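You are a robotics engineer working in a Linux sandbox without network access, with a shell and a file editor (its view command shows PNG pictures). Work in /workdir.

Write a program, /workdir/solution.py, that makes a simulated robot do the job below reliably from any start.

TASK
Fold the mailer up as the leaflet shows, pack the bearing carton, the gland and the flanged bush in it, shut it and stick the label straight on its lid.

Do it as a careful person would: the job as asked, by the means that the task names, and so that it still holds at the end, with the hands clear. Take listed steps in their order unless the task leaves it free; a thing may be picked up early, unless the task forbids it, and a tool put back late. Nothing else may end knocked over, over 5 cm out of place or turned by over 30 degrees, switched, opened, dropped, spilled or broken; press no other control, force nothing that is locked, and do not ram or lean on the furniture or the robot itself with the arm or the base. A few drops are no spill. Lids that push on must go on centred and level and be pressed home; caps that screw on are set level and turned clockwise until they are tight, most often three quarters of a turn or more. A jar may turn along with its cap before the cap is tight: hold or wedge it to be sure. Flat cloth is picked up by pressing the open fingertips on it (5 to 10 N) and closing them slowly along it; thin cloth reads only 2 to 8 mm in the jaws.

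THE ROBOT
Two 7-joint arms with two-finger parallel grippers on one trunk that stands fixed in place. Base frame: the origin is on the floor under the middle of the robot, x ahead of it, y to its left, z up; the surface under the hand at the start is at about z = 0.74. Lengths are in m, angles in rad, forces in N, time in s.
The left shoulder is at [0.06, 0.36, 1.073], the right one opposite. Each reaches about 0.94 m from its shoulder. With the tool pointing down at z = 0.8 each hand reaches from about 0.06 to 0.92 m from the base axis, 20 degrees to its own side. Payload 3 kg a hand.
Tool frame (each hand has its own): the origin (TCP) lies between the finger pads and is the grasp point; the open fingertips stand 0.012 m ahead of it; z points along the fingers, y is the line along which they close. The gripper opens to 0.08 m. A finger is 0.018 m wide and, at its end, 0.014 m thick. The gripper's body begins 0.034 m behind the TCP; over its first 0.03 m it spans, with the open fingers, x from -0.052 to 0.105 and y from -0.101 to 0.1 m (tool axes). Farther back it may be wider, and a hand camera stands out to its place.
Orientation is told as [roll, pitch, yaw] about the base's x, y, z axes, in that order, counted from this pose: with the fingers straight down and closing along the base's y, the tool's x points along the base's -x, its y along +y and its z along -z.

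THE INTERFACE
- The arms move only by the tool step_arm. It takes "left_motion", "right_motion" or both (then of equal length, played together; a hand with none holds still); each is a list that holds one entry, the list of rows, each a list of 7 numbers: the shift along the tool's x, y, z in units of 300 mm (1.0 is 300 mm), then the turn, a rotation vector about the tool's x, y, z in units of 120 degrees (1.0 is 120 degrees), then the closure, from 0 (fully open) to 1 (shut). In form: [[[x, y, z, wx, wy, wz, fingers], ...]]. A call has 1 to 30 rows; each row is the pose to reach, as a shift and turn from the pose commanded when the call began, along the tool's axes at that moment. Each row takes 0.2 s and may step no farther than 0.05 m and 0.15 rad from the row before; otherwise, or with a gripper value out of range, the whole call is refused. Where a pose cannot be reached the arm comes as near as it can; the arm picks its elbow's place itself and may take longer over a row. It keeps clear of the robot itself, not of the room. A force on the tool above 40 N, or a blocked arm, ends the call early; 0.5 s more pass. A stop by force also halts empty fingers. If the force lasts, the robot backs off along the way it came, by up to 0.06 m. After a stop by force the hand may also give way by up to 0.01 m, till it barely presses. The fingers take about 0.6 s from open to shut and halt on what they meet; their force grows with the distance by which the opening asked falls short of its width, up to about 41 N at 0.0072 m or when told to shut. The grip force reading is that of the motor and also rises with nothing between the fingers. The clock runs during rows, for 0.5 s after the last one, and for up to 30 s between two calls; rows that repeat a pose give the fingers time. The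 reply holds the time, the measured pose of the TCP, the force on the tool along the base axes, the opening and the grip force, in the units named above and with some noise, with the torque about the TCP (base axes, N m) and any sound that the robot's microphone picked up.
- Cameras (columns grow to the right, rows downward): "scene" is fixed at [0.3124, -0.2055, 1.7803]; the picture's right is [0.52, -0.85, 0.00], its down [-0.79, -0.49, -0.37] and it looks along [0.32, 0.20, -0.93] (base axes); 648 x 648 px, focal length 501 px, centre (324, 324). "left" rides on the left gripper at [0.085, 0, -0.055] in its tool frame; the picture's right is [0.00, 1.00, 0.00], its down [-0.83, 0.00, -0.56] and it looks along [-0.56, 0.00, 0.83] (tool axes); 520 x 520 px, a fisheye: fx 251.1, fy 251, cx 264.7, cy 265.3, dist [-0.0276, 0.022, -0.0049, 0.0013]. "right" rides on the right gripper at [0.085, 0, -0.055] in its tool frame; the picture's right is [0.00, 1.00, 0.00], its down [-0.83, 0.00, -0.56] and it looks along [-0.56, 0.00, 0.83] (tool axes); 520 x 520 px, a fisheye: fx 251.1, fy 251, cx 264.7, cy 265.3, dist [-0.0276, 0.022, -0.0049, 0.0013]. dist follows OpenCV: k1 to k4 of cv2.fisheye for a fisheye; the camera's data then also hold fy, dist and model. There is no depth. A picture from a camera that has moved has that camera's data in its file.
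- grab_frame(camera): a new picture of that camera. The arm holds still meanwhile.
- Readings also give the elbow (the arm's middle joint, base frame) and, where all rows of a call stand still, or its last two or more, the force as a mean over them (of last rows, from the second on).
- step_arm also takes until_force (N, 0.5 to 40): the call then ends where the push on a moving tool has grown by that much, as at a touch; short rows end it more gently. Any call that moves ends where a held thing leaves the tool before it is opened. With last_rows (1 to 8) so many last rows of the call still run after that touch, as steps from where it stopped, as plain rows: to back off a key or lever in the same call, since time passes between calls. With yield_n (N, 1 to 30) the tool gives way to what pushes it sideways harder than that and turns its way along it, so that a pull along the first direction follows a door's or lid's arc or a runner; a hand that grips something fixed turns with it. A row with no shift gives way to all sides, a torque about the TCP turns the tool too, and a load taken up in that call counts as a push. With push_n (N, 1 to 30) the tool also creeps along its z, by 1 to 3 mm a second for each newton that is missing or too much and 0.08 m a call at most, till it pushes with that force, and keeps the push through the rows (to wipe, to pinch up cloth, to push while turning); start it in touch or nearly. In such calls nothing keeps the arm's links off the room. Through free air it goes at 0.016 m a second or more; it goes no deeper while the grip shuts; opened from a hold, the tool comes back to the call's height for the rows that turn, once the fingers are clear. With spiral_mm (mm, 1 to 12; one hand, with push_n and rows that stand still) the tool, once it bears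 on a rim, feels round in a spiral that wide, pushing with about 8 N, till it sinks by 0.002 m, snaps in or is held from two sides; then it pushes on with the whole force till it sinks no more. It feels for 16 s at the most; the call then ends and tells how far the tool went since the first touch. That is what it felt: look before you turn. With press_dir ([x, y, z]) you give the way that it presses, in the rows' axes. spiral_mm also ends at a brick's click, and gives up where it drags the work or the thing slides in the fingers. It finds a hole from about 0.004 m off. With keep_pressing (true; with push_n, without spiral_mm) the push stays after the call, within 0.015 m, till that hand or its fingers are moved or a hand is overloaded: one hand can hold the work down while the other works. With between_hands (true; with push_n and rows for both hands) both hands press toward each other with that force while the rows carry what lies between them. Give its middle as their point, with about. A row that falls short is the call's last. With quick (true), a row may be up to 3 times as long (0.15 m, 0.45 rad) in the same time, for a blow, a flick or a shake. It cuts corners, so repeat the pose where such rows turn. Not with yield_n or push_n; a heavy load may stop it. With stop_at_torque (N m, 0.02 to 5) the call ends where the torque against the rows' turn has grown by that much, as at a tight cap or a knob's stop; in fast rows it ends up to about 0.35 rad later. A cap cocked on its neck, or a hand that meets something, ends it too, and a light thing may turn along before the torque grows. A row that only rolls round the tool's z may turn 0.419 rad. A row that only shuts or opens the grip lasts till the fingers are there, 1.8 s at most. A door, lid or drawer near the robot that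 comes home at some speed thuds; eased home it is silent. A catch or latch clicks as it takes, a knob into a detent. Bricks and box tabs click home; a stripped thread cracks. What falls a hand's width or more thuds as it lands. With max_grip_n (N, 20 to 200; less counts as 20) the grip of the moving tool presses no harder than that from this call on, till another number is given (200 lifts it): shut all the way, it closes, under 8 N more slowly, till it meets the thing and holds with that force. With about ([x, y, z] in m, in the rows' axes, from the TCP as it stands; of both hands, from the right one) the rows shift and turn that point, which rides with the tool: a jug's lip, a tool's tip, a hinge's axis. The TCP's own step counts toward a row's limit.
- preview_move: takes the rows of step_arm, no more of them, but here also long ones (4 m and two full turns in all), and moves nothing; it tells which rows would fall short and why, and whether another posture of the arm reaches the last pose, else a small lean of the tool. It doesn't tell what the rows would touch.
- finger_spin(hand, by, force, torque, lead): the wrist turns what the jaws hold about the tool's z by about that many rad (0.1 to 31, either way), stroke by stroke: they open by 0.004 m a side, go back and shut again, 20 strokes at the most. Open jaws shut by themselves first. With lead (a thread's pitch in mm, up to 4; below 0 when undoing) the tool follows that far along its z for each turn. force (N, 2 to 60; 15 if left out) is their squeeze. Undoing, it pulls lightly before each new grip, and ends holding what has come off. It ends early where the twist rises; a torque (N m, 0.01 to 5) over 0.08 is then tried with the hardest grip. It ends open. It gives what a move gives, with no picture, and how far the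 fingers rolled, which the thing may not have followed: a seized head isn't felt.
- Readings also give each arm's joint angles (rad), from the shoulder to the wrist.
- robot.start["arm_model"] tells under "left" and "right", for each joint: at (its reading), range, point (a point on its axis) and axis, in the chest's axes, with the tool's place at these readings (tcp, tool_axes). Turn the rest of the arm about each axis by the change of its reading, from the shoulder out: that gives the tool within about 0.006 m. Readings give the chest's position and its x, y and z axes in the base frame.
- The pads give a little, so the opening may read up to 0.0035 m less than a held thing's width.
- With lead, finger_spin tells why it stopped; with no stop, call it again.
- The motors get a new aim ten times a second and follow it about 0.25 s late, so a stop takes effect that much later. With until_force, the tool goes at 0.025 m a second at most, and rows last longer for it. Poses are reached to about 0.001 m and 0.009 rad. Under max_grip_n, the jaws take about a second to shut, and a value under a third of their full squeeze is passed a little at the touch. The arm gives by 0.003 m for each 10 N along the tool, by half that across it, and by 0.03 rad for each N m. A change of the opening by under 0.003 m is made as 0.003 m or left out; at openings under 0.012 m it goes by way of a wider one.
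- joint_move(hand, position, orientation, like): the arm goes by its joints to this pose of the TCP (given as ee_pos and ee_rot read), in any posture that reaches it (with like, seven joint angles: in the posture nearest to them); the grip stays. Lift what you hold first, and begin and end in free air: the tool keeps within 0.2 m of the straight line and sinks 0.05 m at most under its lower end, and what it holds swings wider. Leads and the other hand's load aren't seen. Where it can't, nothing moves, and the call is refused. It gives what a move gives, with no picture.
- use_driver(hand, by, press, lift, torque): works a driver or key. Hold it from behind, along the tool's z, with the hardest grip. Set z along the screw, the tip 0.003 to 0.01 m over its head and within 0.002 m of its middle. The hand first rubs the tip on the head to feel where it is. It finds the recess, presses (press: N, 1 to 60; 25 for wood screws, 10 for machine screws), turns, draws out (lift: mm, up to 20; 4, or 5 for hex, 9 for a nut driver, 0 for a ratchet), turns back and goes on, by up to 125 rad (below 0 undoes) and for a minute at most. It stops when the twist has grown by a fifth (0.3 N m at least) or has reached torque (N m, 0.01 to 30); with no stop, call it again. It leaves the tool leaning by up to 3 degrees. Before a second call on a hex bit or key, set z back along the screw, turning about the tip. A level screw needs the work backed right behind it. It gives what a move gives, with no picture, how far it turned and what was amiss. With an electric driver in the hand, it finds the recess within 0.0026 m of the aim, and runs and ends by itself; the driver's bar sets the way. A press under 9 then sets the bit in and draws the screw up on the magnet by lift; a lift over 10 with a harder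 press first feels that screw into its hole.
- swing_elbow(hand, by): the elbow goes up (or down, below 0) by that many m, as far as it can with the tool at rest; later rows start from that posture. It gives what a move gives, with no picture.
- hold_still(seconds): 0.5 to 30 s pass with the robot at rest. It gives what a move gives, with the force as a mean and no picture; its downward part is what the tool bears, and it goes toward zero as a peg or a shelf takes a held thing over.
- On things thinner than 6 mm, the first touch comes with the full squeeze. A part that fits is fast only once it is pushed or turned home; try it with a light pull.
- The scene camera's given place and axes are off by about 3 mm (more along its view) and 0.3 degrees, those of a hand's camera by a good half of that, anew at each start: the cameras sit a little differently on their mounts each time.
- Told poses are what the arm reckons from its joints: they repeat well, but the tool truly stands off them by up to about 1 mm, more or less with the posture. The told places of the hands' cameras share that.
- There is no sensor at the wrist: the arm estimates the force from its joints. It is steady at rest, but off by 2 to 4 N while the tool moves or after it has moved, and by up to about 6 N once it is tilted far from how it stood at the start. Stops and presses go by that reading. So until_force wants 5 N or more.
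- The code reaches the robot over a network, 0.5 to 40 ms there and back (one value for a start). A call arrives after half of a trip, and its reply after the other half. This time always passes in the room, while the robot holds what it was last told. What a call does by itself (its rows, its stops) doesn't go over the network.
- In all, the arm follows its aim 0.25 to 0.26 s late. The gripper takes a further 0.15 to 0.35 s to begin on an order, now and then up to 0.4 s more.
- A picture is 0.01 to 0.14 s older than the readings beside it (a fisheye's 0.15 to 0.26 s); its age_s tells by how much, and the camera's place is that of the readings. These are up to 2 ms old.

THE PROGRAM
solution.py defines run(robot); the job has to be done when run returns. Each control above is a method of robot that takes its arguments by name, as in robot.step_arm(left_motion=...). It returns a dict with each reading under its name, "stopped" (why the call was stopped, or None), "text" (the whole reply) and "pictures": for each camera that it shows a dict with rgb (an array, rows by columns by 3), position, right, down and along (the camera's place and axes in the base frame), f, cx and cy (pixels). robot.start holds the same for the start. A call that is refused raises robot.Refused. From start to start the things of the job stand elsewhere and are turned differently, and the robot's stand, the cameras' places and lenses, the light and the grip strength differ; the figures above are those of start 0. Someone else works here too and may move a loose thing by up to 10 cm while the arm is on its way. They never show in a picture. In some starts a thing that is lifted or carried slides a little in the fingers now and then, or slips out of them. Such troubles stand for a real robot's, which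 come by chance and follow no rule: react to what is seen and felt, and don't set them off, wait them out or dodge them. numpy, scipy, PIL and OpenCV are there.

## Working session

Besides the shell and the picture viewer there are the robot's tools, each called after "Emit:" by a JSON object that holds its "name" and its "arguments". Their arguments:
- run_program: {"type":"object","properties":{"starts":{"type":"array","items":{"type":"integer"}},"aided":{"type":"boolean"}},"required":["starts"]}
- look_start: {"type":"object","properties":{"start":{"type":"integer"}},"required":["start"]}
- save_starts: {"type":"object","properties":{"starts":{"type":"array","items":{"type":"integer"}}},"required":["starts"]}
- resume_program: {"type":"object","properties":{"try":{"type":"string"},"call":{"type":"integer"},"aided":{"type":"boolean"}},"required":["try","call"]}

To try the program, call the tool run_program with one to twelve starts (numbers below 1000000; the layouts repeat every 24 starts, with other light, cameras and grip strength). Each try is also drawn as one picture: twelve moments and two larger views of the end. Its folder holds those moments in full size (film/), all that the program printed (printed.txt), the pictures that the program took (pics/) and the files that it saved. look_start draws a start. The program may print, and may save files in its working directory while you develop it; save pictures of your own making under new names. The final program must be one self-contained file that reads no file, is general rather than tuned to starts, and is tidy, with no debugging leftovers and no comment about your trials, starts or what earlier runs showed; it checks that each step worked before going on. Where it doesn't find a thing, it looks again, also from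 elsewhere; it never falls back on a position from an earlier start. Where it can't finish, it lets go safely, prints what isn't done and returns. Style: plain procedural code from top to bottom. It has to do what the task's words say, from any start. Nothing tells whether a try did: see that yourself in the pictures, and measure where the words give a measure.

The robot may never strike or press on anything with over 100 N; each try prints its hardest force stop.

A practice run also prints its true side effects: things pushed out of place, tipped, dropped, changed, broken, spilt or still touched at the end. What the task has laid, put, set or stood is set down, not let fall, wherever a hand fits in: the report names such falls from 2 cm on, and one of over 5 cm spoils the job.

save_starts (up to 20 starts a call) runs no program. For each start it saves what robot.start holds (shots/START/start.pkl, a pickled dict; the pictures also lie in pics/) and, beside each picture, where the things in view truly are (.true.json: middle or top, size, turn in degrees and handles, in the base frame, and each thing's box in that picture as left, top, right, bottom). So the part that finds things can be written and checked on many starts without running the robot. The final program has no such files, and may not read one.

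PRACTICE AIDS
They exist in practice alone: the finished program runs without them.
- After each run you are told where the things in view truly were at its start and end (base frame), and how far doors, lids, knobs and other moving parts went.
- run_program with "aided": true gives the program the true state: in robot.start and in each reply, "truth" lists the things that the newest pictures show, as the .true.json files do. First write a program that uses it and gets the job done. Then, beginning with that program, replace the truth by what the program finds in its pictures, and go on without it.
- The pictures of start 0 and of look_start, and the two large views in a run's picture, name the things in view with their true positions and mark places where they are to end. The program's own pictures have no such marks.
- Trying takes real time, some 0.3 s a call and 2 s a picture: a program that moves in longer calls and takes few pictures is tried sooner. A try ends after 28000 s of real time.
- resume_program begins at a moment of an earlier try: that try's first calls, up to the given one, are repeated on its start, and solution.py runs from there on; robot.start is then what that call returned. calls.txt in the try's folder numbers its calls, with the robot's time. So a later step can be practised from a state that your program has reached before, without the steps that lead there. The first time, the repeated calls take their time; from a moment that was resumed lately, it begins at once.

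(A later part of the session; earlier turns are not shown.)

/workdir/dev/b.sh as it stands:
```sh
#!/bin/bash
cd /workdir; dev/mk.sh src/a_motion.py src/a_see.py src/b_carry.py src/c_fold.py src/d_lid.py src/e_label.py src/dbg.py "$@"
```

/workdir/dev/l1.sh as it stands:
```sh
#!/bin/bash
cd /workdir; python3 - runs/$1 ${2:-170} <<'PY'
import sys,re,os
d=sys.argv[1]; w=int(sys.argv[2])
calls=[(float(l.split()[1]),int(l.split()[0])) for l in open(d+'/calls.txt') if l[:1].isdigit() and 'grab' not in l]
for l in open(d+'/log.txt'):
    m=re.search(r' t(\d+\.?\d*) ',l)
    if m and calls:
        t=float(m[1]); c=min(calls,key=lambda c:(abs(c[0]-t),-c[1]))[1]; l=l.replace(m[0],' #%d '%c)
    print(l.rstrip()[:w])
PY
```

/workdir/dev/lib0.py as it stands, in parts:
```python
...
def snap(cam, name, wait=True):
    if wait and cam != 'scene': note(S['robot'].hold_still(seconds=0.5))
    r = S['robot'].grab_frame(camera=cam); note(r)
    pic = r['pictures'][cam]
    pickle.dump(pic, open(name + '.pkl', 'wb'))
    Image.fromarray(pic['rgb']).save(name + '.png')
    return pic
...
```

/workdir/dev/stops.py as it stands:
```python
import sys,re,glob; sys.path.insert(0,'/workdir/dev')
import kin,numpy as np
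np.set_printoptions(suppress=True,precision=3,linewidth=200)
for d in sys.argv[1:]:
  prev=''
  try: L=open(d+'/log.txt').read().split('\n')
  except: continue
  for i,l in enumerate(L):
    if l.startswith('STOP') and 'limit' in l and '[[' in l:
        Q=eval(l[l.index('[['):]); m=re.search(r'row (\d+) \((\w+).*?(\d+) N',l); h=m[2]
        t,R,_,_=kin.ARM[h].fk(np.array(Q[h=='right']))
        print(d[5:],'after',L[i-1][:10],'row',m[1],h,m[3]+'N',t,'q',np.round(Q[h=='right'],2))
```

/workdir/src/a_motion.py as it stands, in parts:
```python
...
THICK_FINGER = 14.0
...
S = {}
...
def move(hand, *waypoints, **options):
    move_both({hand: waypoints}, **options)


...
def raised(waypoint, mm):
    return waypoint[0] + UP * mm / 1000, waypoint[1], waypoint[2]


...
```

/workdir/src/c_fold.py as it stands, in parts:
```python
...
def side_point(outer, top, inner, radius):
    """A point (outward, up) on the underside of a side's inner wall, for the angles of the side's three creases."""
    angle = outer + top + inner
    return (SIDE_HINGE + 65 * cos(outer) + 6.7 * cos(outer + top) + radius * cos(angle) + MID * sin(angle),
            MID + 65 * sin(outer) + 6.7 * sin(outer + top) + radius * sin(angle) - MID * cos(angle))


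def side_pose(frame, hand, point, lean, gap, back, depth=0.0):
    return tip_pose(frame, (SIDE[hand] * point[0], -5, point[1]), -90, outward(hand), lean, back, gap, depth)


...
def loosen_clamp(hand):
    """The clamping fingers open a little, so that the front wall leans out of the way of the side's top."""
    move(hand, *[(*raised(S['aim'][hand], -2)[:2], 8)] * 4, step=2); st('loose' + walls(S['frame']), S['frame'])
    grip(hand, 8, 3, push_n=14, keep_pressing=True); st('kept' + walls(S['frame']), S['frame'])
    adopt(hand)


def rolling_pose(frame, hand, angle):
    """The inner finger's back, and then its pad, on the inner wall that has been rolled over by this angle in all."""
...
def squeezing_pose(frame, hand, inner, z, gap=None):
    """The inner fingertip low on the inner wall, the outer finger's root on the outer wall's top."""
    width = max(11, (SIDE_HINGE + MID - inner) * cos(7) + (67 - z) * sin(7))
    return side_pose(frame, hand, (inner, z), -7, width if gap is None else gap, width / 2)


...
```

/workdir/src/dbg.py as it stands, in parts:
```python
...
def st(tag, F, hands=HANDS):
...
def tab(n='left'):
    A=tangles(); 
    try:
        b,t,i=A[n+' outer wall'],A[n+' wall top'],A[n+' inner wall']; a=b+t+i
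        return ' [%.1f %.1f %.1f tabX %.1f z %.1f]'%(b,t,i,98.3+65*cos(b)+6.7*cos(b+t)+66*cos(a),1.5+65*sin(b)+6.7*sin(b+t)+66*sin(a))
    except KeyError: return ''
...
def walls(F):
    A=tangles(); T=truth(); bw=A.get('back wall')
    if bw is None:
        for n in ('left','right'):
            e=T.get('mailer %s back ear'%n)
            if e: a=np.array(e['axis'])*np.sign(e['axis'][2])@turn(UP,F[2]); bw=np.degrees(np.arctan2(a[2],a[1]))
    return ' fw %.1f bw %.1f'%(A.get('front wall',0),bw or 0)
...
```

Emit:
{"name": "run_program", "arguments": {"starts": [76,78,79,80,83,91,95], "aided": true}}

```text
start 76: the program ran to its end; ended at 682 s after 393 calls; force stops 1, the hardest at 40 N; side effects: none; picture: runs/141_start76/film.png
truly, at the start (base frame, m): mailer middle [0.451, -0.084, 0.741], turned -91.0 degrees; bearing carton middle [0.571, 0.138, 0.748], turned 106.0 degrees; mailer inside top [0.455, -0.084, 0.743], turned -91.0 degrees; gland middle [0.397, 0.25, 0.748], turned 152.0 degrees; flanged bush middle [0.311, 0.153, 0.749], turned 173.0 degrees; label middle [0.534, -0.365, 0.815], turned -95.0 degrees; mailer right back ear middle [0.539, -0.207, 0.741], turned to 0.0 degrees (shut 90.0, open 0.0); mailer right outer wall middle [0.448, -0.215, 0.741], turned to -0.0 degrees (shut 90.0, open 0.0); mailer right wall top middle [0.447, -0.25, 0.741], turned to 0.0 degrees (shut 90.0, open 0.0); mailer right inner wall middle [0.447, -0.286, 0.741], turned to 0.0 degrees (shut 90.0, open 0.0); mailer back wall middle [0.543, -0.086, 0.741], turned to -0.0 degrees (shut 90.0, open 0.0); mailer right lid wing middle [0.631, -0.199, 0.741], turned to 0.0 degrees (shut 90.0, open 0.0); label feeder middle [0.576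, -0.369, 0.777], turned -95.0 degrees; mailer right front ear middle [0.358, -0.203, 0.741], turned to -0.0 degrees (shut 90.0, open 0.0); mailer lid middle [0.633, -0.088, 0.741], turned to -0.0 degrees (shut 90.0, open 0.0); mailer front wall middle [0.36, -0.082, 0.741], turned to 0.0 degrees (shut 90.0, open 0.0)
truly, at the end (base frame, m): mailer middle [0.473, 0.092, 0.741], turned -90.0 degrees; label middle [0.473, 0.089, 0.806], turned -91.0 degrees; label feeder middle [0.576, -0.369, 0.777], turned -95.0 degrees; mailer left wall top middle [0.473, 0.187, 0.807], turned to 89.7 degrees (shut 90.0, open 0.0); mailer left outer wall middle [0.473, 0.19, 0.774], turned to 89.6 degrees (shut 90.0, open 0.0); mailer left inner wall middle [0.473, 0.183, 0.775], turned to 89.6 degrees (shut 90.0, open 0.0); mailer left lid wing middle [0.474, 0.177, 0.78], turned to 92.8 degrees (shut 90.0, open 0.0); mailer lid middle [0.473, 0.092, 0.804], turned to 91.5 degrees (shut 90.0, open 0.0); mailer back wall middle [0.531, 0.091, 0.774], turned to 90.8 degrees (shut 90.0, open 0.0); mailer front wall middle [0.413, 0.092, 0.774], turned to 89.4 degrees (shut 90.0, open 0.0); mailer tuck flap middle [0.416, 0.092, 0.773], turned to 88.1 degrees (shut 90.0, open 0.0)
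truly, parts that move: mailer right back ear turns from 90 (shut) to 0 (open) degrees: 0 at the start, 0 to 172 on the way, 89.5 at the end; mailer right outer wall turns from 90 (shut) to 0 (open) degrees: -0 at the start, -0 to 90.4 on the way, 89.6 at the end; mailer right wall top turns from 90 (shut) to 0 (open) degrees: 0 at the start, 0 to 88 on the way, 87.8 at the end; mailer right inner wall turns from 90 (shut) to 0 (open) degrees: 0 at the start, 0 to 108.1 on the way, 91.6 at the end; mailer back wall turns from 90 (shut) to 0 (open) degrees: -0 at the start, -0 to 91.8 on the way, 90.8 at the end; mailer right lid wing turns from 90 (shut) to 0 (open) degrees: 0 at the start, 0 to 172 on the way, 103.2 at the end; mailer right front ear turns from 90 (shut) to 0 (open) degrees: -0 at the start, -17 to 172 on the way, 89.5 at the end; mailer lid turns from 90 (shut) to 0 (open) degrees: -0 at the start, -2.4 to 91.5 on the way, 91.5 at the end
The mailer is folded, packed, shut and labelled.

start 78: the program ran to its end; ended at 658 s after 383 calls; force stops 0; side effects: none; picture: runs/141_start78/film.png
truly, at the start (base frame, m): mailer middle [0.609, -0.037, 0.741], turned -23.0 degrees; bearing carton middle [0.514, 0.452, 0.748], turned -117.0 degrees; mailer inside top [0.611, -0.033, 0.743], turned -23.0 degrees; gland middle [0.642, 0.343, 0.748], turned -142.0 degrees; flanged bush middle [0.501, 0.258, 0.749], turned -94.0 degrees; label middle [0.665, -0.33, 0.815], turned -58.0 degrees; mailer front wall middle [0.574, -0.121, 0.741], turned to 0.0 degrees (shut 90.0, open 0.0); mailer left lid wing middle [0.577, 0.174, 0.741], turned to 0.0 degrees (shut 90.0, open 0.0); mailer left front ear middle [0.462, -0.073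, 0.741], turned to -0.0 degrees (shut 90.0, open 0.0); mailer right front ear middle [0.686, -0.167, 0.741], turned to -0.0 degrees (shut 90.0, open 0.0); mailer left outer wall middle [0.488, 0.014, 0.741], turned to -0.0 degrees (shut 90.0, open 0.0); mailer tuck flap middle [0.713, 0.21, 0.741], turned to -0.0 degrees (shut 90.0, open 0.0); mailer left back ear middle [0.532, 0.093, 0.741], turned to 0.0 degrees (shut 90.0, open 0.0); mailer left wall top middle [0.455, 0.028, 0.741], turned to -0.0 degrees (shut 90.0, open 0.0); mailer lid middle [0.68, 0.13, 0.741], turned to -0.0 degrees (shut 90.0, open 0.0); label feeder middle [0.702, -0.307, 0.777], turned -58.0 degrees
truly, at the end (base frame, m): mailer middle [0.512, 0.123, 0.741], turned -91.0 degrees; label middle [0.513, 0.12, 0.806], turned -91.0 degrees; mailer left wall top middle [0.513, 0.218, 0.807], turned to 89.4 degrees (shut 90.0, open 0.0); mailer left outer wall middle [0.513, 0.222, 0.774], turned to 89.6 degrees (shut 90.0, open 0.0); mailer left lid wing middle [0.514, 0.21, 0.78], turned to 90.5 degrees (shut 90.0, open 0.0); mailer left inner wall middle [0.513, 0.214, 0.775], turned to 89.9 degrees (shut 90.0, open 0.0); label feeder middle [0.702, -0.307, 0.777], turned -58.0 degrees; mailer lid middle [0.513, 0.123, 0.804], turned to 91.5 degrees (shut 90.0, open 0.0); mailer front wall middle [0.453, 0.124, 0.774], turned to 89.3 degrees (shut 90.0, open 0.0); mailer tuck flap middle [0.456, 0.124, 0.773], turned to 88.1 degrees (shut 90.0, open 0.0); mailer back wall middle [0.571, 0.122, 0.774], turned to 90.8 degrees (shut 90.0, open 0.0); mailer right wall top middle [0.511, 0.028, 0.807], turned to 89.0 degrees (shut 90.0, open 0.0); mailer right inner wall middle [0.511,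 0.032, 0.775], turned to 90.3 degrees (shut 90.0, open 0.0)
truly, parts that move: mailer front wall turns from 90 (shut) to 0 (open) degrees: 0 at the start, 0 to 137.1 on the way, 89.3 at the end; mailer left lid wing turns from 90 (shut) to 0 (open) degrees: 0 at the start, -1.4 to 172 on the way, 90.5 at the end; mailer left front ear turns from 90 (shut) to 0 (open) degrees: -0 at the start, -1.1 to 167.8 on the way, 89.5 at the end; mailer right front ear turns from 90 (shut) to 0 (open) degrees: -0 at the start, -4.6 to 167.9 on the way, 89.5 at the end; mailer left outer wall turns from 90 (shut) to 0 (open) degrees: -0 at the start, -0 to 90.4 on the way, 89.6 at the end; mailer tuck flap turns from 90 (shut) to 0 (open) degrees: -0 at the start, -0 to 108.8 on the way, 88.1 at the end; mailer left back ear turns from 90 (shut) to 0 (open) degrees: 0 at the start, 0 to 172 on the way, 89.5 at the end; mailer left wall top turns from 90 (shut) to 0 (open) degrees: -0 at the start, -0 to 89.6 on the way, 89.4 at the end
The mailer is folded, packed, shut and labelled.

start 79: the program ran to its end; ended at 664 s after 381 calls; force stops 1, the hardest at 40 N; side effects: none; picture: runs/141_start79/film.png
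truly, at the start (base frame, m): mailer middle [0.478, 0.029, 0.741], turned -155.0 degrees; bearing carton middle [0.515, 0.269, 0.748], turned 4.0 degrees; mailer inside top [0.48, 0.025, 0.743], turned -155.0 degrees; gland middle [0.583, 0.348, 0.748], turned -145.0 degrees; flanged bush middle [0.41, 0.201, 0.749], turned 53.0 degrees; label middle [0.452, -0.41, 0.815], turned -89.0 degrees; mailer left lid wing middle [0.655, -0.09, 0.741], turned to 0.0 degrees (shut 90.0, open 0.0); mailer tuck flap middle [0.591, -0.214, 0.741], turned to -0.0 degrees (shut 90.0, open 0.0); mailer lid middle [0.554, -0.136, 0.741], turned to -0.0 degrees (shut 90.0, open 0.0); leaflet middle [0.893, -0.082, 0.873], turned -95.0 degrees; mailer left back ear middle [0.626, -0.002, 0.741], turned to 0.0 degrees (shut 90.0, open 0.0); mailer back wall middle [0.517, -0.054, 0.741], turned to -0.0 degrees (shut 90.0, open 0.0); mailer right lid wing middle [0.454, -0.183, 0.741], turned to 0.0 degrees (shut 90.0, open 0.0); mailer left outer wall middle [0.597, 0.084, 0.741], turned to -0.0 degrees (shut 90.0, open 0.0); mailer left wall top middle [0.629, 0.099, 0.741], turned to 0.0 degrees (shut 90.0, open 0.0); mailer left inner wall middle [0.661, 0.114, 0.741], turned to 0.0 degrees (shut 90.0, open 0.0)
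truly, at the end (base frame, m): label middle [0.481, 0.093, 0.806], turned -90.0 degrees; label feeder middle [0.495, -0.409, 0.777], turned -89.0 degrees; mailer left wall top middle [0.483, 0.19, 0.807], turned to 84.5 degrees (shut 90.0, open 0.0); mailer left outer wall middle [0.483, 0.193, 0.774], turned to 89.6 degrees (shut 90.0, open 0.0); mailer left lid wing middle [0.484, 0.181, 0.78], turned to 90.6 degrees (shut 90.0, open 0.0); mailer lid middle [0.484, 0.095, 0.804], turned to 91.5 degrees (shut 90.0, open 0.0); mailer front wall middle [0.424, 0.094, 0.774], turned to 89.3 degrees (shut 90.0, open 0.0); mailer tuck flap middle [0.427, 0.094, 0.773], turned to 88.1 degrees (shut 90.0, open 0.0); mailer back wall middle [0.542, 0.095, 0.774], turned to 90.8 degrees (shut 90.0, open 0.0)
truly, parts that move: mailer left lid wing turns from 90 (shut) to 0 (open) degrees: 0 at the start, 0 to 172 on the way, 90.6 at the end; mailer tuck flap turns from 90 (shut) to 0 (open) degrees: -0 at the start, -0 to 111 on the way, 88.1 at the end; mailer lid turns from 90 (shut) to 0 (open) degrees: -0 at the start, -2.1 to 91.5 on the way, 91.5 at the end; mailer left back ear turns from 90 (shut) to 0 (open) degrees: 0 at the start, 0 to 172 on the way, 89.5 at the end; mailer back wall turns from 90 (shut) to 0 (open) degrees: -0 at the start, -0 to 91.2 on the way, 90.8 at the end; mailer right lid wing turns from 90 (shut) to 0 (open) degrees: 0 at the start, 0 to 172 on the way, 103.2 at the end; mailer left outer wall turns from 90 (shut) to 0 (open) degrees: -0 at the start, -0 to 90.4 on the way, 89.6 at the end; mailer left wall top turns from 90 (shut) to 0 (open) degrees: 0 at the start, 0 to 84.5 on the way, 84.5 at the end
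The mailer is folded, packed, shut and labelled.

start 80: the program ran to its end; ended at 650 s after 376 calls; force stops 0; side effects: none; picture: runs/141_start80/film.png
truly, at the start (base frame, m): mailer middle [0.374, -0.058, 0.741], turned -84.0 degrees; bearing carton middle [0.39, 0.258, 0.748], turned -103.0 degrees; mailer inside top [0.378, -0.058, 0.743], turned -84.0 degrees; gland middle [0.36, 0.349, 0.748], turned -136.0 degrees; flanged bush middle [0.485, 0.229, 0.749], turned -106.0 degrees; label middle [0.595, -0.417, 0.815], turned -64.0 degrees; mailer right lid wing middle [0.567, -0.148, 0.741], turned to 0.0 degrees (shut 90.0, open 0.0); mailer lid middle [0.554, -0.038, 0.741], turned to -0.0 degrees (shut 90.0, open 0.0); mailer right back ear middle [0.477, -0.169, 0.741], turned to 0.0 degrees (shut 90.0, open 0.0); mailer tuck flap middle [0.64, -0.028, 0.741], turned to -0.0 degrees (shut 90.0, open 0.0); mailer back wall middle [0.465, -0.048, 0.741], turned to -0.0 degrees (shut 90.0, open 0.0); leaflet middle [0.868, -0.099, 0.873], turned -94.0 degrees; mailer right outer wall middle [0.389, -0.188, 0.741], turned to -0.0 degrees (shut 90.0, open 0.0); mailer right wall top middle [0.393, -0.224, 0.741], turned to 0.0 degrees (shut 90.0, open 0.0); label feeder middle [0.633, -0.398, 0.777], turned -64.0 degrees; mailer left lid wing middle [0.543, 0.073, 0.741], turned to 0.0 degrees (shut 90.0, open 0.0)
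truly, at the end (base frame, m): mailer middle [0.469, 0.089, 0.741], turned -90.0 degrees; label middle [0.469, 0.087, 0.806], turned -90.0 degrees; label feeder middle [0.633, -0.398, 0.777], turned -64.0 degrees; mailer left wall top middle [0.468, 0.184, 0.807], turned to 88.6 degrees (shut 90.0, open 0.0); mailer left outer wall middle [0.468, 0.187, 0.774], turned to 89.6 degrees (shut 90.0, open 0.0); mailer left lid wing middle [0.469, 0.176, 0.78], turned to 89.4 degrees (shut 90.0, open 0.0); mailer left inner wall middle [0.468, 0.18, 0.775], turned to 90.8 degrees (shut 90.0, open 0.0); mailer lid middle [0.47, 0.089, 0.804], turned to 91.5 degrees (shut 90.0, open 0.0); mailer back wall middle [0.527, 0.089, 0.774], turned to 90.8 degrees (shut 90.0, open 0.0); mailer tuck flap middle [0.413, 0.088, 0.773], turned to 88.1 degrees (shut 90.0, open 0.0); mailer front wall middle [0.41, 0.088, 0.774], turned to 89.3 degrees (shut 90.0, open 0.0)
truly, parts that move: mailer right lid wing turns from 90 (shut) to 0 (open) degrees: 0 at the start, 0 to 172 on the way, 103.2 at the end; mailer lid turns from 90 (shut) to 0 (open) degrees: -0 at the start, -2.4 to 91.5 on the way, 91.5 at the end; mailer right back ear turns from 90 (shut) to 0 (open) degrees: 0 at the start, 0 to 172 on the way, 89.5 at the end; mailer tuck flap turns from 90 (shut) to 0 (open) degrees: -0 at the start, -0 to 110.7 on the way, 88.1 at the end; mailer back wall turns from 90 (shut) to 0 (open) degrees: -0 at the start, -0 to 91.2 on the way, 90.8 at the end; mailer right outer wall turns from 90 (shut) to 0 (open) degrees: -0 at the start, -0 to 90.4 on the way, 89.6 at the end; mailer right wall top turns from 90 (shut) to 0 (open) degrees: 0 at the start, 0 to 89.2 on the way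, 89.1 at the end; mailer left lid wing turns from 90 (shut) to 0 (open) degrees: 0 at the start, 0 to 172 on the way, 89.4 at the end
The mailer is folded, packed, shut and labelled.

start 83: the program ran to its end; ended at 645 s after 366 calls; force stops 0; side effects: none; picture: runs/141_start83/film.png
truly, at the start (base frame, m): mailer middle [0.63, 0.079, 0.741], turned -158.0 degrees; bearing carton middle [0.641, 0.389, 0.748], turned 103.0 degrees; mailer inside top [0.631, 0.076, 0.743], turned -158.0 degrees; gland middle [0.74, 0.455, 0.748], turned -9.0 degrees; flanged bush middle [0.471, 0.231, 0.749], turned -69.0 degrees; label middle [0.754, -0.337, 0.815], turned -115.0 degrees; mailer right lid wing middle [0.594, -0.131, 0.741], turned to 0.0 degrees (shut 90.0, open 0.0); mailer right back ear middle [0.551, -0.049, 0.741], turned to 0.0 degrees (shut 90.0, open 0.0); mailer lid middle [0.697, -0.089, 0.741], turned to -0.0 degrees (shut 90.0, open 0.0); mailer tuck flap middle [0.729, -0.169, 0.741], turned to -0.0 degrees (shut 90.0, open 0.0); mailer back wall middle [0.664, -0.006, 0.741], turned to -0.0 degrees (shut 90.0, open 0.0); mailer front wall middle [0.596, 0.164, 0.741], turned to 0.0 degrees (shut 90.0, open 0.0); mailer right wall top middle [0.475, 0.017, 0.741], turned to 0.0 degrees (shut 90.0, open 0.0); mailer right outer wall middle [0.508, 0.031, 0.741], turned to -0.0 degrees (shut 90.0, open 0.0); mailer right inner wall middle [0.442, 0.004, 0.741], turned to 0.0 degrees (shut 90.0, open 0.0); mailer left front ear middle [0.709, 0.208, 0.741], turned to -0.0 degrees (shut 90.0, open 0.0)
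truly, at the end (base frame, m): label middle [0.525, 0.091, 0.806], turned -90.0 degrees; mailer left wall top middle [0.526, 0.187, 0.807], turned to 89.3 degrees (shut 90.0, open 0.0); mailer left outer wall middle [0.526, 0.19, 0.774], turned to 89.6 degrees (shut 90.0, open 0.0); mailer left inner wall middle [0.526, 0.183, 0.775], turned to 90.1 degrees (shut 90.0, open 0.0); mailer left lid wing middle [0.527, 0.178, 0.78], turned to 90.2 degrees (shut 90.0, open 0.0); label feeder middle [0.793, -0.355, 0.777], turned -115.0 degrees; mailer lid middle [0.526, 0.091, 0.804], turned to 91.5 degrees (shut 90.0, open 0.0); mailer front wall middle [0.466, 0.092, 0.774], turned to 89.3 degrees (shut 90.0, open 0.0); mailer tuck flap middle [0.469, 0.092, 0.773], turned to 88.1 degrees (shut 90.0, open 0.0); mailer back wall middle [0.584, 0.091, 0.774], turned to 90.8 degrees (shut 90.0, open 0.0)
truly, parts that move: mailer right lid wing turns from 90 (shut) to 0 (open) degrees: 0 at the start, 0 to 172 on the way, 103.2 at the end; mailer right back ear turns from 90 (shut) to 0 (open) degrees: 0 at the start, 0 to 172 on the way, 89.5 at the end; mailer lid turns from 90 (shut) to 0 (open) degrees: -0 at the start, -2.1 to 91.5 on the way, 91.5 at the end; mailer tuck flap turns from 90 (shut) to 0 (open) degrees: -0 at the start, -0 to 111.2 on the way, 88.1 at the end; mailer back wall turns from 90 (shut) to 0 (open) degrees: -0 at the start, -0.1 to 91.2 on the way, 90.8 at the end; mailer front wall turns from 90 (shut) to 0 (open) degrees: 0 at the start, 0 to 142.6 on the way, 89.3 at the end; mailer right wall top turns from 90 (shut) to 0 (open) degrees: 0 at the start, 0 to 89.2 on the way, 89.1 at the end; mailer right outer wall turns from 90 (shut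) to 0 (open) degrees: -0 at the start, -0 to 90.4 on the way, 89.6 at the end
The mailer is folded, packed, shut and labelled.

start 91: the program ran to its end; ended at 683 s after 394 calls; force stops 0; side effects: none; picture: runs/141_start91/film.png
truly, at the start (base frame, m): mailer middle [0.47, -0.128, 0.741], turned -120.0 degrees; bearing carton middle [0.584, 0.121, 0.748], turned -116.0 degrees; mailer inside top [0.474, -0.13, 0.743], turned -120.0 degrees; gland middle [0.633, 0.205, 0.748], turned -59.0 degrees; flanged bush middle [0.646, 0.306, 0.749], turned -64.0 degrees; label middle [0.406, -0.497, 0.815], turned -77.0 degrees; mailer lid middle [0.628, -0.217, 0.741], turned to -0.0 degrees (shut 90.0, open 0.0); mailer tuck flap middle [0.703, -0.26, 0.741], turned to -0.0 degrees (shut 90.0, open 0.0); mailer right lid wing middle [0.574, -0.314, 0.741], turned to 0.0 degrees (shut 90.0, open 0.0); mailer back wall middle [0.55, -0.173, 0.741], turned to -0.0 degrees (shut 90.0, open 0.0); mailer left lid wing middle [0.683, -0.121, 0.741], turned to 0.0 degrees (shut 90.0, open 0.0); mailer right back ear middle [0.489, -0.278, 0.741], turned to 0.0 degrees (shut 90.0, open 0.0); mailer left back ear middle [0.608, -0.067, 0.741], turned to 0.0 degrees (shut 90.0, open 0.0); mailer right outer wall middle [0.406, -0.242, 0.741], turned to -0.0 degrees (shut 90.0, open 0.0); leaflet middle [0.912, -0.096, 0.873], turned -87.0 degrees; mailer right wall top middle [0.388, -0.273, 0.741], turned to 0.0 degrees (shut 90.0, open 0.0)
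truly, at the end (base frame, m): label middle [0.489, 0.093, 0.806], turned -90.0 degrees; label feeder middle [0.448, -0.488, 0.777], turned -77.0 degrees; mailer left wall top middle [0.49, 0.189, 0.807], turned to 88.5 degrees (shut 90.0, open 0.0); mailer left outer wall middle [0.49, 0.192, 0.774], turned to 89.6 degrees (shut 90.0, open 0.0); mailer left inner wall middle [0.49, 0.185, 0.775], turned to 90.9 degrees (shut 90.0, open 0.0); mailer left lid wing middle [0.491, 0.18, 0.78], turned to 90.9 degrees (shut 90.0, open 0.0); mailer lid middle [0.49, 0.094, 0.804], turned to 91.5 degrees (shut 90.0, open 0.0); mailer front wall middle [0.43, 0.094, 0.774], turned to 89.3 degrees (shut 90.0, open 0.0); mailer tuck flap middle [0.433, 0.094, 0.773], turned to 88.1 degrees (shut 90.0, open 0.0); mailer back wall middle [0.548, 0.093, 0.774], turned to 90.8 degrees (shut 90.0, open 0.0)
truly, parts that move: mailer lid turns from 90 (shut) to 0 (open) degrees: -0 at the start, -2.3 to 91.5 on the way, 91.5 at the end; mailer tuck flap turns from 90 (shut) to 0 (open) degrees: -0 at the start, -0 to 109.9 on the way, 88.1 at the end; mailer right lid wing turns from 90 (shut) to 0 (open) degrees: 0 at the start, 0 to 172 on the way, 103.2 at the end; mailer back wall turns from 90 (shut) to 0 (open) degrees: -0 at the start, -0 to 91.2 on the way, 90.8 at the end; mailer left lid wing turns from 90 (shut) to 0 (open) degrees: 0 at the start, 0 to 172 on the way, 90.9 at the end; mailer right back ear turns from 90 (shut) to 0 (open) degrees: 0 at the start, 0 to 172 on the way, 89.5 at the end; mailer left back ear turns from 90 (shut) to 0 (open) degrees: 0 at the start, 0 to 172 on the way, 89.5 at the end; mailer right outer wall turns from 90 (shut) to 0 (open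) degrees: -0 at the start, -0 to 90.4 on the way, 89.6 at the end
The mailer is folded, packed, shut and labelled.

start 95: the program ran to its end; ended at 367 s after 197 calls; force stops 2, the hardest at 40 N; side effects: none; picture: runs/141_start95/film.png
truly, at the start (base frame, m): mailer middle [0.43, -0.171, 0.741], turned -68.0 degrees; bearing carton middle [0.467, 0.119, 0.748], turned 156.0 degrees; mailer inside top [0.433, -0.17, 0.743], turned -68.0 degrees; gland middle [0.359, 0.158, 0.748], turned -62.0 degrees; flanged bush middle [0.305, 0.226, 0.749], turned -11.0 degrees; label middle [0.496, -0.522, 0.815], turned -87.0 degrees; mailer left lid wing middle [0.555, 0.001, 0.741], turned to 0.0 degrees (shut 90.0, open 0.0); mailer left back ear middle [0.467, -0.025, 0.741], turned to 0.0 degrees (shut 90.0, open 0.0); mailer right back ear middle [0.559, -0.249, 0.741], turned to 0.0 degrees (shut 90.0, open 0.0); mailer right inner wall middle [0.507, -0.358, 0.741], turned to 0.0 degrees (shut 90.0, open 0.0); mailer right wall top middle [0.493, -0.326, 0.741], turned to 0.0 degrees (shut 90.0, open 0.0); label feeder middle [0.539, -0.52, 0.777], turned -87.0 degrees; mailer right lid wing middle [0.64, -0.204, 0.741], turned to 0.0 degrees (shut 90.0, open 0.0); mailer right outer wall middle [0.48, -0.292, 0.741], turned to -0.0 degrees (shut 90.0, open 0.0); mailer tuck flap middle [0.677, -0.069, 0.741], turned to -0.0 degrees (shut 90.0, open 0.0); mailer lid middle [0.597, -0.102, 0.741], turned to -0.0 degrees (shut 90.0, open 0.0)
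truly, at the end (base frame, m): mailer middle [0.485, 0.095, 0.741], turned -91.0 degrees; bearing carton middle [0.63, 0.34, 0.748], turned 178.0 degrees; mailer inside top [0.489, 0.095, 0.743], turned -91.0 degrees; gland middle [0.391, 0.479, 0.748], turned -10.0 degrees; flanged bush middle [0.552, 0.42, 0.749], turned 25.0 degrees; label middle [0.496, -0.522, 0.815], turned -87.0 degrees; label feeder middle [0.539, -0.52, 0.777], turned -87.0 degrees; mailer left wall top middle [0.486, 0.233, 0.796], turned to 42.8 degrees (shut 90.0, open 0.0); mailer left inner wall middle [0.486, 0.204, 0.813], turned to 59.1 degrees (shut 90.0, open 0.0); mailer left outer wall middle [0.486, 0.213, 0.767], turned to 51.5 degrees (shut 90.0, open 0.0); mailer left lid wing middle [0.635, 0.204, 0.826], turned to 1.3 degrees (shut 90.0, open 0.0); mailer left front ear middle [0.443, 0.191, 0.779], turned to 88.0 degrees (shut 90.0, open 0.0); mailer left back ear middle [0.55, 0.191, 0.782], turned to 84.8 degrees (shut 90.0, open 0.0); mailer front wall middle [0.417, 0.095, 0.772], turned to 73.4 degrees (shut 90.0, open 0.0); mailer lid middle [0.634, 0.093, 0.825], turned to -0.3 degrees (shut 90.0, open 0.0); mailer right inner wall middle [0.483, -0.108, 0.743], turned to 0.3 degrees (shut 90.0, open 0.0)
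truly, parts that move: mailer left lid wing turns from 90 (shut) to 0 (open) degrees: 0 at the start, 0 to 1.4 on the way, 1.3 at the end; mailer left back ear turns from 90 (shut) to 0 (open) degrees: 0 at the start, 0 to 172 on the way, 84.8 at the end; mailer right back ear turns from 90 (shut) to 0 (open) degrees: 0 at the start, 0 to 172 on the way, 77.3 at the end; mailer right inner wall turns from 90 (shut) to 0 (open) degrees: 0 at the start, 0 to 0.3 on the way, 0.3 at the end; mailer right wall top turns from 90 (shut) to 0 (open) degrees: 0 at the start, 0 to 0.7 on the way, 0.7 at the end; mailer right lid wing turns from 90 (shut) to 0 (open) degrees: 0 at the start, 0 to 1.4 on the way, 1.4 at the end; mailer right outer wall turns from 90 (shut) to 0 (open) degrees: -0 at the start, -0 to 7.7 on the way, 0.3 at the end; mailer tuck flap turns from 90 (shut) to 0 (open) degrees: -0 at the start, -0 to -0 on the way, 0 at the end
Stopped, as a move was stopped: stopped in row 5 (left hand): the force on the tool passed its limit at 40 N (the readings are from after the stop); the commanded pose is now the measured one. Not done: folding the mailer up, packing the parts, shutting the lid, sticking the label on.
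```

```bash
cd /workdir; python3 dev/stops.py runs/141_start*; dev/l1.sh 141_start95 230 | tail -22; echo; dev/l1.sh 141_start79 230 | grep -A12 "^loose"
```

```text
141_start76 after a170 [90.4 row 16 right 40N [0.419 0.012 0.776] q [ 0.36  0.52  0.37  2.37 -0.16  0.2  -0.71]
141_start79 after a170 [90.4 row 13 right 40N [0.425 0.011 0.775] q [ 0.35  0.52  0.37  2.36 -0.17  0.2  -0.73]
141_start95 after a170 [90.4 row 15 right 40N [0.42  0.015 0.774] q [ 0.34  0.53  0.38  2.36 -0.19  0.2  -0.7 ]
141_start95 after palm [88.9 row 5 left 40N [0.472 0.185 0.776] q [ 2.52 -0.67 -2.22  2.4  -1.18  0.71  1.26]
off fw 92.3 bw 88.3 #166 L(-94.9 5.1 109.6) F(-1 0 -2) g30.2 R(74.3 -55.3 36.0) F(-1 -2 10) g2.9 M(-2.5 2.0 0.5)
v21 l #168 fit 1/52/72/66/24 err(-0.4 -0.2 -0.2) moved 4.2
tipped #171 L(-214.9 -6.7 60.1) F(2 -2 -3) g79.6 R(81.0 -57.5 38.5) F(1 -1 9) g2.9 M(2.2 0.2 0.3) tilt7
under #172 L(-193.7 -6.1 57.2) F(0 -2 -2) g79.6 R(80.8 -57.5 38.5) F(0 -1 9) g2.9 M(2.1 0.4 0.2) tilt7
level #173 L(-185.5 -5.6 67.8) F(-0 -2 -5) g79.6 R(76.5 -57.4 36.2) F(1 -1 12) g2.9 M(-0.1 0.5 0.0)
raised #174 L(-57.5 -5.5 120.3) F(-0 -1 -1) g79.6 R(76.7 -57.5 36.2) F(-1 -1 12) g2.9 M(0.3 0.3 0.1)
rest #175 L(-202.2 -5.3 185.2) F(0 -1 -2) g79.6 R(76.8 -57.5 36.2) F(-2 0 11) g2.9 M(0.2 0.2 0.2)
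v22 l #177 fit 1/2/60 err(0.0 -0.3 -0.0) moved 1.0
loose fw 88.1 bw 88.6 #179 L(-181.2 -24.2 232.5) F(-1 1 -0) g79.6 R(75.9 -57.9 34.5) F(-0 -1 11) g7.9 M(-0.0 0.4 -0.0)
kept fw 88.1 bw 88.7 #180 L(-181.2 -24.2 232.6) F(-1 1 0) g79.6 R(75.8 -57.9 34.3) F(1 -2 15) g7.9 M(-0.0 0.4 -0.0)
up #182 L(-126.7 -6.0 117.1) F(-2 -1 -2) g39.2 R(75.5 -57.5 34.3) F(1 -2 15) g7.9 M(-0.0 1.2 -0.2)
a170 [90.4 70.3 8.9 tabX 26.6 z 80.6] fw 88.0 bw 88.9 #183 L(-97.1 -6.0 80.4) F(-3 -0 1) g39.2 R(75.6 -57.6 34.3) F(1 -2 16) g7.9 M(-0.1 1.2 -0.2)
STOP stopped in row 15 (right hand): the force on the tool passed its limit at 40 N (the readin [] [[2.714, -0.532, -2.412, 2.429, -0.983, 0.548, 1.14], [0.344, 0.531, 0.382, 2.358, -0.188, 0.199, -0.705]]
closed [90.4 68.3 111.7 tabX 92.1 z 2.9] fw 83.2 bw 82.5 #186 L(-97.2 -5.2 36.2) F(-2 -1 0) g10.4 R(76.0 -58.2 34.9) F(1 -1 2) g7.9 M(-2.1 3.8 0.1)
pushed [90.4 70.0 110.1 tabX 92.1 z 2.7] fw 83.3 bw 82.5 #187 L(-97.2 -5.8 36.0) F(-3 -1 7) g10.4 R(76.0 -58.4 34.9) F(-1 0 2) g7.9 M(-2.3 3.3 0.4)
palm [89.0 77.1 89.0 tabX 76.0 z 4.3] fw 83.4 bw 82.5 #188 L(-95.6 -5.8 37.7) F(1 -0 -3) g23.8 R(75.9 -58.3 34.8) F(-1 0 3) g7.9 M(-3.7 2.9 0.6)
closed [90.2 68.2 111.8 tabX 92.1 z 3.0] fw 83.3 bw 82.5 #189 L(-97.3 -4.6 36.5) F(2 0 -1) g10.4 R(76.0 -58.2 34.9) F(-2 0 4) g7.9 M(-2.4 3.4 0.3)
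pushed [90.4 69.7 110.3 tabX 92.0 z 2.8] fw 83.4 bw 82.5 #190 L(-97.5 -4.8 36.3) F(-0 -1 4) g10.4 R(76.0 -58.4 34.9) F(-1 -0 4) g7.9 M(-2.5 3.3 0.4)
palm [88.9 73.6 89.7 tabX 73.0 z 5.7] fw 82.8 bw 82.5 #191 L(-95.5 -5.5 37.9) F(1 -1 -2) g23.8 R(75.9 -58.1 35.0) F(-1 1 3) g7.9 M(-5.4 3.5 0.6)
STOP stopped in row 5 (left hand): the force on the tool passed its limit at 40 N (the readings [] [[2.519, -0.668, -2.217, 2.405, -1.182, 0.707, 1.265], [0.309, 0.536, 0.415, 2.356, -0.173, 0.211, -0.726]]
TROUBLE a move was stopped: stopped in row 5 (left hand): the force on the tool passed its limit at 40 N (the readings are from after the stop); the commanded pose is now the measured one
trouble #192 L(-94.1 -5.7 35.9) F(0 -0 -0) g16.6 R(76.2 -58.3 34.6) F(-1 0 0) g7.9 M(-1.5 3.7 0.6)

loose fw 88.3 bw 88.1 #174 L(-180.5 -25.6 232.0) F(-1 1 -0) g80.0 R(77.7 -57.4 34.8) F(-1 -3 12) g7.7 M(0.9 0.5 -0.1)
kept fw 88.7 bw 87.9 #175 L(-180.5 -25.6 232.0) F(-0 1 -0) g80.0 R(77.4 -57.0 34.6) F(1 -4 15) g7.8 M(0.9 0.4 -0.0)
up #177 L(-127.2 -5.7 116.4) F(-1 0 0) g40.0 R(77.2 -57.2 34.7) F(1 -3 14) g7.5 M(0.9 1.2 -0.1)
a170 [90.4 69.9 8.9 tabX 26.7 z 81.1] fw 88.2 bw 88.3 #178 L(-97.4 -5.1 79.9) F(-2 1 4) g39.8 R(77.2 -57.2 34.8) F(0 -3 13) g7.5 M(0.8 1.2 -0.1)
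STOP stopped in row 13 (right hand): the force on the tool passed its limit at 40 N (the readin [] [[2.798, -0.513, -2.475, 2.417, -0.92, 0.52, 1.11], [0.349, 0.525, 0.37, 2.356, -0.171, 0.204, -0.733]]
closed [90.4 69.8 110.2 tabX 92.0 z 2.8] fw 83.6 bw 82.5 #181 L(-95.7 -4.9 36.8) F(3 2 3) g10.5 R(77.4 -57.5 35.2) F(-1 -0 3) g7.5 M(-1.3 3.2 0.6)
pushed [90.4 74.9 105.3 tabX 92.1 z 2.2] fw 83.7 bw 83.1 #182 L(-96.1 -4.8 35.8) F(1 2 4) g10.7 R(77.3 -57.7 35.1) F(-1 -1 2) g7.7 M(-1.8 3.2 0.6)
palm [89.6 84.5 94.8 tabX 90.8 z 1.2] fw 87.4 bw 86.0 #183 L(-95.5 -5.5 37.3) F(1 0 -0) g23.7 R(77.4 -57.5 34.6) F(-1 -0 1) g7.7 M(-1.6 2.7 0.8)  heard: click, click
off #184 L(-95.2 -5.2 117.3) F(1 2 -2) g23.7 R(77.5 -57.5 34.6) F(-2 0 -0) g7.5 M(-1.6 2.4 0.6)
v22 l #187 fit 4 err(-0.1 -0.1 0.1) moved 5.0 rfe=88/84 rbe=88/74
taken #198 L(-75.8 -61.4 46.8) F(1 0 1) g2.9 R(79.2 -60.7 34.4) F(-1 -0 2) g7.5 M(-0.8 -0.6 0.0) tilt1
v23 r #209 fit 1 err(0.8 0.1 0.3) moved 1.4 lwt=90/84 liw=90/95
tipped #212 L(-82.0 -60.3 49.3) F(1 1 0) g2.9 R(215.3 -4.8 60.1) F(-1 -0 1) g80.0 M(-4.4 0.2 -0.1) tilt7
```

```bash
cd /workdir && python3 dev/stops.py runs/1[0-3]*_start* 2>/dev/null | grep "a170\|after up\|after closed\|after pushed\|after palm"; sed -n 182,187p runs/141_start95/calls.txt | cut -c1-250; ls runs/141_start95 | head -60 | tr '\n' ' '; for r in 141_start78 141_start80 141_start83 141_start91 140_start73 140_start74 140_start75 140_start105 141_start76 127_start93 127_start82 139_start77; do echo $r; dev/l1.sh $r 230 | grep -A7 "^loose" | grep "^closed\|^palm" | cut -c1-175; done
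```

```text
102_start51 after a170 [95.9 row 6 left 53N [0.461 0.174 0.818] q [ 2.49 -0.42 -2.24  2.59 -0.62  0.3   0.79]
107_start57 after upright t1 row 3 right 40N [0.252 0.029 0.803] q [ 0.42  0.33  0.58  2.58 -0.61  0.33 -0.01]
126_start69 after a170 [90.5 row 15 right 40N [0.425 0.006 0.775] q [-1.53 -0.68  2.38  2.25  1.23  0.61 -1.71]
126_start71 after a170 [90.4 row 16 right 40N [0.429 0.012 0.775] q [-1.55 -0.68  2.4   2.23  1.23  0.6  -1.68]
182 328.5 s step_arm
183 330.9 s step_arm
184 334.3 s step_arm
185 335.6 s step_arm
186 337.8 s step_arm
187 340.8 s step_arm
aims.pkl calls.txt film film.png log.txt pics printed.txt room.npy solution.py trouble.pkl trouble.png v01_mailer.pkl v02_label.pkl v03_part.pkl v04_part.pkl v05_part.pkl v06_part.pkl v07_part.pkl v08_part.pkl v09_part.pkl v10_part.pkl v11_part.pkl v12_part.pkl v13_mailer.pkl v14_mailer.pkl v15_mailer.pkl v16_mailer.pkl v17_mailer.pkl v18_mailer.pkl v19_mailer.pkl v20_mailer.pkl v21_mailer.pkl v22_mailer.pkl 141_start78
closed [90.4 69.8 110.2 tabX 92.0 z 2.8] fw 85.7 bw 86.6 #180 L(-95.8 -4.3 38.7) F(7 1 7) g10.5 R(74.9 -59.2 34.5) F(-2 -4 15) g8.0 M(-0.5 1.5 -0.3)
palm [89.5 89.6 89.8 tabX 90.9 z 0.6] fw 86.3 bw 87.1 #182 L(-96.0 -4.8 39.0) F(0 2 -0) g23.5 R(74.9 -59.5 34.5) F(-1 -6 16) g7.7 M(-0.6 2.0 -0.3)
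141_start80
closed [90.3 70.2 109.9 tabX 92.1 z 2.7] fw 86.9 bw 90.0 #177 L(-95.6 -4.5 38.0) F(3 1 4) g10.4 R(74.7 -58.5 34.8) F(-2 -1 15) g7.8 M(-0.6 0.6 0.1)
palm [89.6 88.7 90.6 tabX 90.8 z 0.7] fw 86.9 bw 90.0 #179 L(-95.2 -4.4 38.1) F(-1 0 -1) g23.7 R(74.7 -58.4 34.8) F(-1 -1 15) g7.8 M(-0.6 0.5 0.0)
141_start83
closed [90.4 68.9 111.1 tabX 92.0 z 2.9] fw 86.7 bw 89.4 #168 L(-97.6 -5.0 37.1) F(3 -1 3) g10.3 R(76.5 -58.5 34.1) F(1 -2 13) g7.6 M(-2.8 0.9 0.2)
palm [89.6 89.5 89.9 tabX 90.9 z 0.6] fw 86.7 bw 89.4 #170 L(-95.9 -5.1 38.2) F(1 -1 -2) g23.7 R(76.3 -58.2 34.1) F(2 -3 15) g7.6 M(-2.9 0.9 0.2)
141_start91
closed [90.4 69.9 110.2 tabX 92.1 z 2.8] fw 87.0 bw 88.3 #195 L(-95.7 -5.2 38.4) F(3 -1 9) g10.3 R(77.9 -58.5 34.6) F(-1 -4 15) g7.6 M(-0.7 0.6 -0.1)
palm [89.6 88.7 90.7 tabX 90.9 z 0.7] fw 87.0 bw 88.3 #197 L(-95.5 -6.4 37.9) F(1 0 0) g23.6 R(78.0 -58.3 34.5) F(-1 -4 15) g7.6 M(-0.6 0.6 -0.1)
140_start73
closed [90.4 70.5 109.5 tabX 92.0 z 2.7] fw 87.1 bw 88.9 #215 L(-95.6 -5.7 37.9) F(4 -3 10) g10.5 R(74.4 -58.9 34.2) F(-2 -3 14) g7.8 M(-1.3 0.7 -0.2)
palm [89.6 89.9 89.5 tabX 90.9 z 0.6] fw 87.2 bw 88.9 #217 L(-94.7 -5.5 37.6) F(0 -1 0) g23.7 R(74.7 -58.8 34.2) F(-2 -3 12) g7.8 M(-1.3 0.7 -0.2)
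140_start74
closed [90.4 71.7 108.4 tabX 92.0 z 2.6] fw 85.3 bw 87.1 #180 L(-96.6 -4.7 38.2) F(-3 -2 9) g10.5 R(76.1 -58.3 33.6) F(2 -5 15) g7.7 M(-1.9 1.9 -0.0)
palm [89.6 89.4 89.9 tabX 90.8 z 0.6] fw 87.4 bw 87.7 #182 L(-94.5 -5.5 37.8) F(1 1 -1) g23.6 R(76.4 -58.7 33.7) F(1 -6 14) g7.7 M(-1.9 2.1 0.0)
140_start75
closed [90.4 72.2 107.9 tabX 92.0 z 2.5] fw 86.7 bw 89.4 #182 L(-95.9 -4.6 39.2) F(1 -1 8) g10.3 R(74.7 -58.2 34.5) F(1 -3 14) g7.7 M(-1.0 1.4 0.0)
palm [89.6 88.7 90.7 tabX 90.9 z 0.7] fw 86.8 bw 89.4 #184 L(-95.5 -5.2 38.4) F(-0 0 1) g23.6 R(74.9 -58.1 34.5) F(1 -4 16) g7.7 M(-1.0 1.4 0.0)
140_start105
closed [90.3 70.7 109.4 tabX 92.1 z 2.7] fw 87.1 bw 89.4 #178 L(-96.9 -5.7 37.6) F(3 -1 4) g10.7 R(75.9 -58.4 34.4) F(-0 -6 14) g7.8 M(-2.0 0.7 -0.3)
palm [89.6 90.2 89.2 tabX 90.9 z 0.5] fw 87.4 bw 90.0 #180 L(-95.8 -5.5 37.7) F(1 -1 -1) g23.5 R(75.5 -58.4 34.5) F(-1 -6 14) g7.8 M(-2.1 0.8 -0.3)
141_start76
closed [90.4 77.2 103.1 tabX 92.1 z 1.9] fw 87.2 bw 83.1 #194 L(-95.0 -5.1 38.1) F(2 3 4) g10.7 R(75.7 -58.0 34.9) F(-2 -3 4) g7.8 M(0.0 0.0 0.4)
palm [89.6 90.0 89.4 tabX 90.9 z 0.6] fw 87.6 bw 86.6 #196 L(-94.5 -5.5 38.3) F(-1 1 -2) g23.8 R(76.1 -57.7 34.8) F(-1 -2 4) g7.8 M(-0.2 -0.3 0.4)
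127_start93
closed [90.4 72.2 107.9 tabX 92.0 z 2.5] fw 87.0 bw 90.6 #237 L(-95.4 -5.5 38.9) F(0 -0 9) g10.4 R(75.3 -57.7 35.0) F(1 -3 14) g7.8 M(-0.7 0.7 0.1)
palm [89.6 90.1 89.3 tabX 90.9 z 0.5] fw 87.0 bw 90.6 #239 L(-95.3 -5.9 37.8) F(1 1 1) g23.6 R(75.3 -57.7 35.0) F(3 -3 14) g7.8 M(-0.6 0.6 0.1)
127_start82
closed [90.3 68.8 111.3 tabX 92.2 z 2.9] fw 87.8 bw 90.6 #212 L(-93.9 -6.0 38.7) F(5 -1 8) g10.3 R(76.0 -58.9 34.9) F(-1 -1 14) g7.8 M(0.8 0.1 -0.2)
palm [89.6 88.5 90.8 tabX 90.8 z 0.7] fw 87.9 bw 90.6 #214 L(-95.0 -6.5 37.9) F(-1 -0 -0) g23.5 R(76.3 -58.8 34.9) F(-1 -3 14) g7.8 M(0.8 0.1 -0.2)
139_start77
closed [90.4 73.1 107.1 tabX 92.1 z 2.4] fw 87.3 bw 89.4 #227 L(-96.7 -4.9 38.8) F(2 0 8) g10.6 R(75.8 -58.3 34.1) F(0 -1 14) g7.7 M(-1.7 0.3 -0.1)
palm [89.6 89.9 89.5 tabX 90.9 z 0.6] fw 87.3 bw 89.4 #229 L(-95.9 -5.4 37.8) F(-0 0 -1) g23.8 R(75.9 -58.3 34.1) F(1 -2 15) g7.7 M(-1.6 0.3 -0.1)
```

```bash
cd /workdir && sed -n 175,180p runs/141_start95/calls.txt && cat > src/t1.py <<'E'
def stand_clear(): pass
STOP_AT=3
def FIRST():
    frame=S['frame']; hand='left'
    loosen_clamp('right')
    def upright(outer):
        return raised(side_pose(frame, hand, side_point(outer, 4, 4, 61), 15, 40, 20 + THICK_FINGER), -20)
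    move(hand, *[side_pose(frame, hand, (218, z), 20, 40, 20 + THICK_FINGER) for z in (140, 140, 140, 140, 140, 80)], step=30)
    move(hand, *[upright(outer) for outer in (45, 55, 65, 75, 85, 90)], step=12); st('up', frame)
    move(hand, *[rolling_pose(frame, hand, angle) for angle in (110, 125, 140, 160, 170)], step=8); st('a170' + tab(hand) + walls(frame), frame)
    for angle in (180, 190, 200, 215, 230, 240, 247):
        move(hand, rolling_pose(frame, hand, angle), step=7, max_grip_n=40); st('a%d'%angle + tab(hand) + walls(frame), frame)
        if angle>210: snap('scene','S_%d'%angle); snap('right','R_%d'%angle)
    for at in [(79, 22), (82, 22), (85, 22.5), (88, 23), (91, 23)]:
        move(hand, squeezing_pose(frame, hand, *at), step=7, max_grip_n=40); st('d%d'%at[0] + tab(hand) + walls(frame), frame)
        if at[0]<83: snap('scene','S_3%d'%at[0]); snap('right','R_3%d'%at[0])
E
dev/b.sh src/t1.py
```

```text
175 317.8 s step_arm
176 319.3 s step_arm
177 320.3 s hold_still
178 320.4 s grab_frame
179 321.9 s step_arm
180 323.1 s step_arm
```

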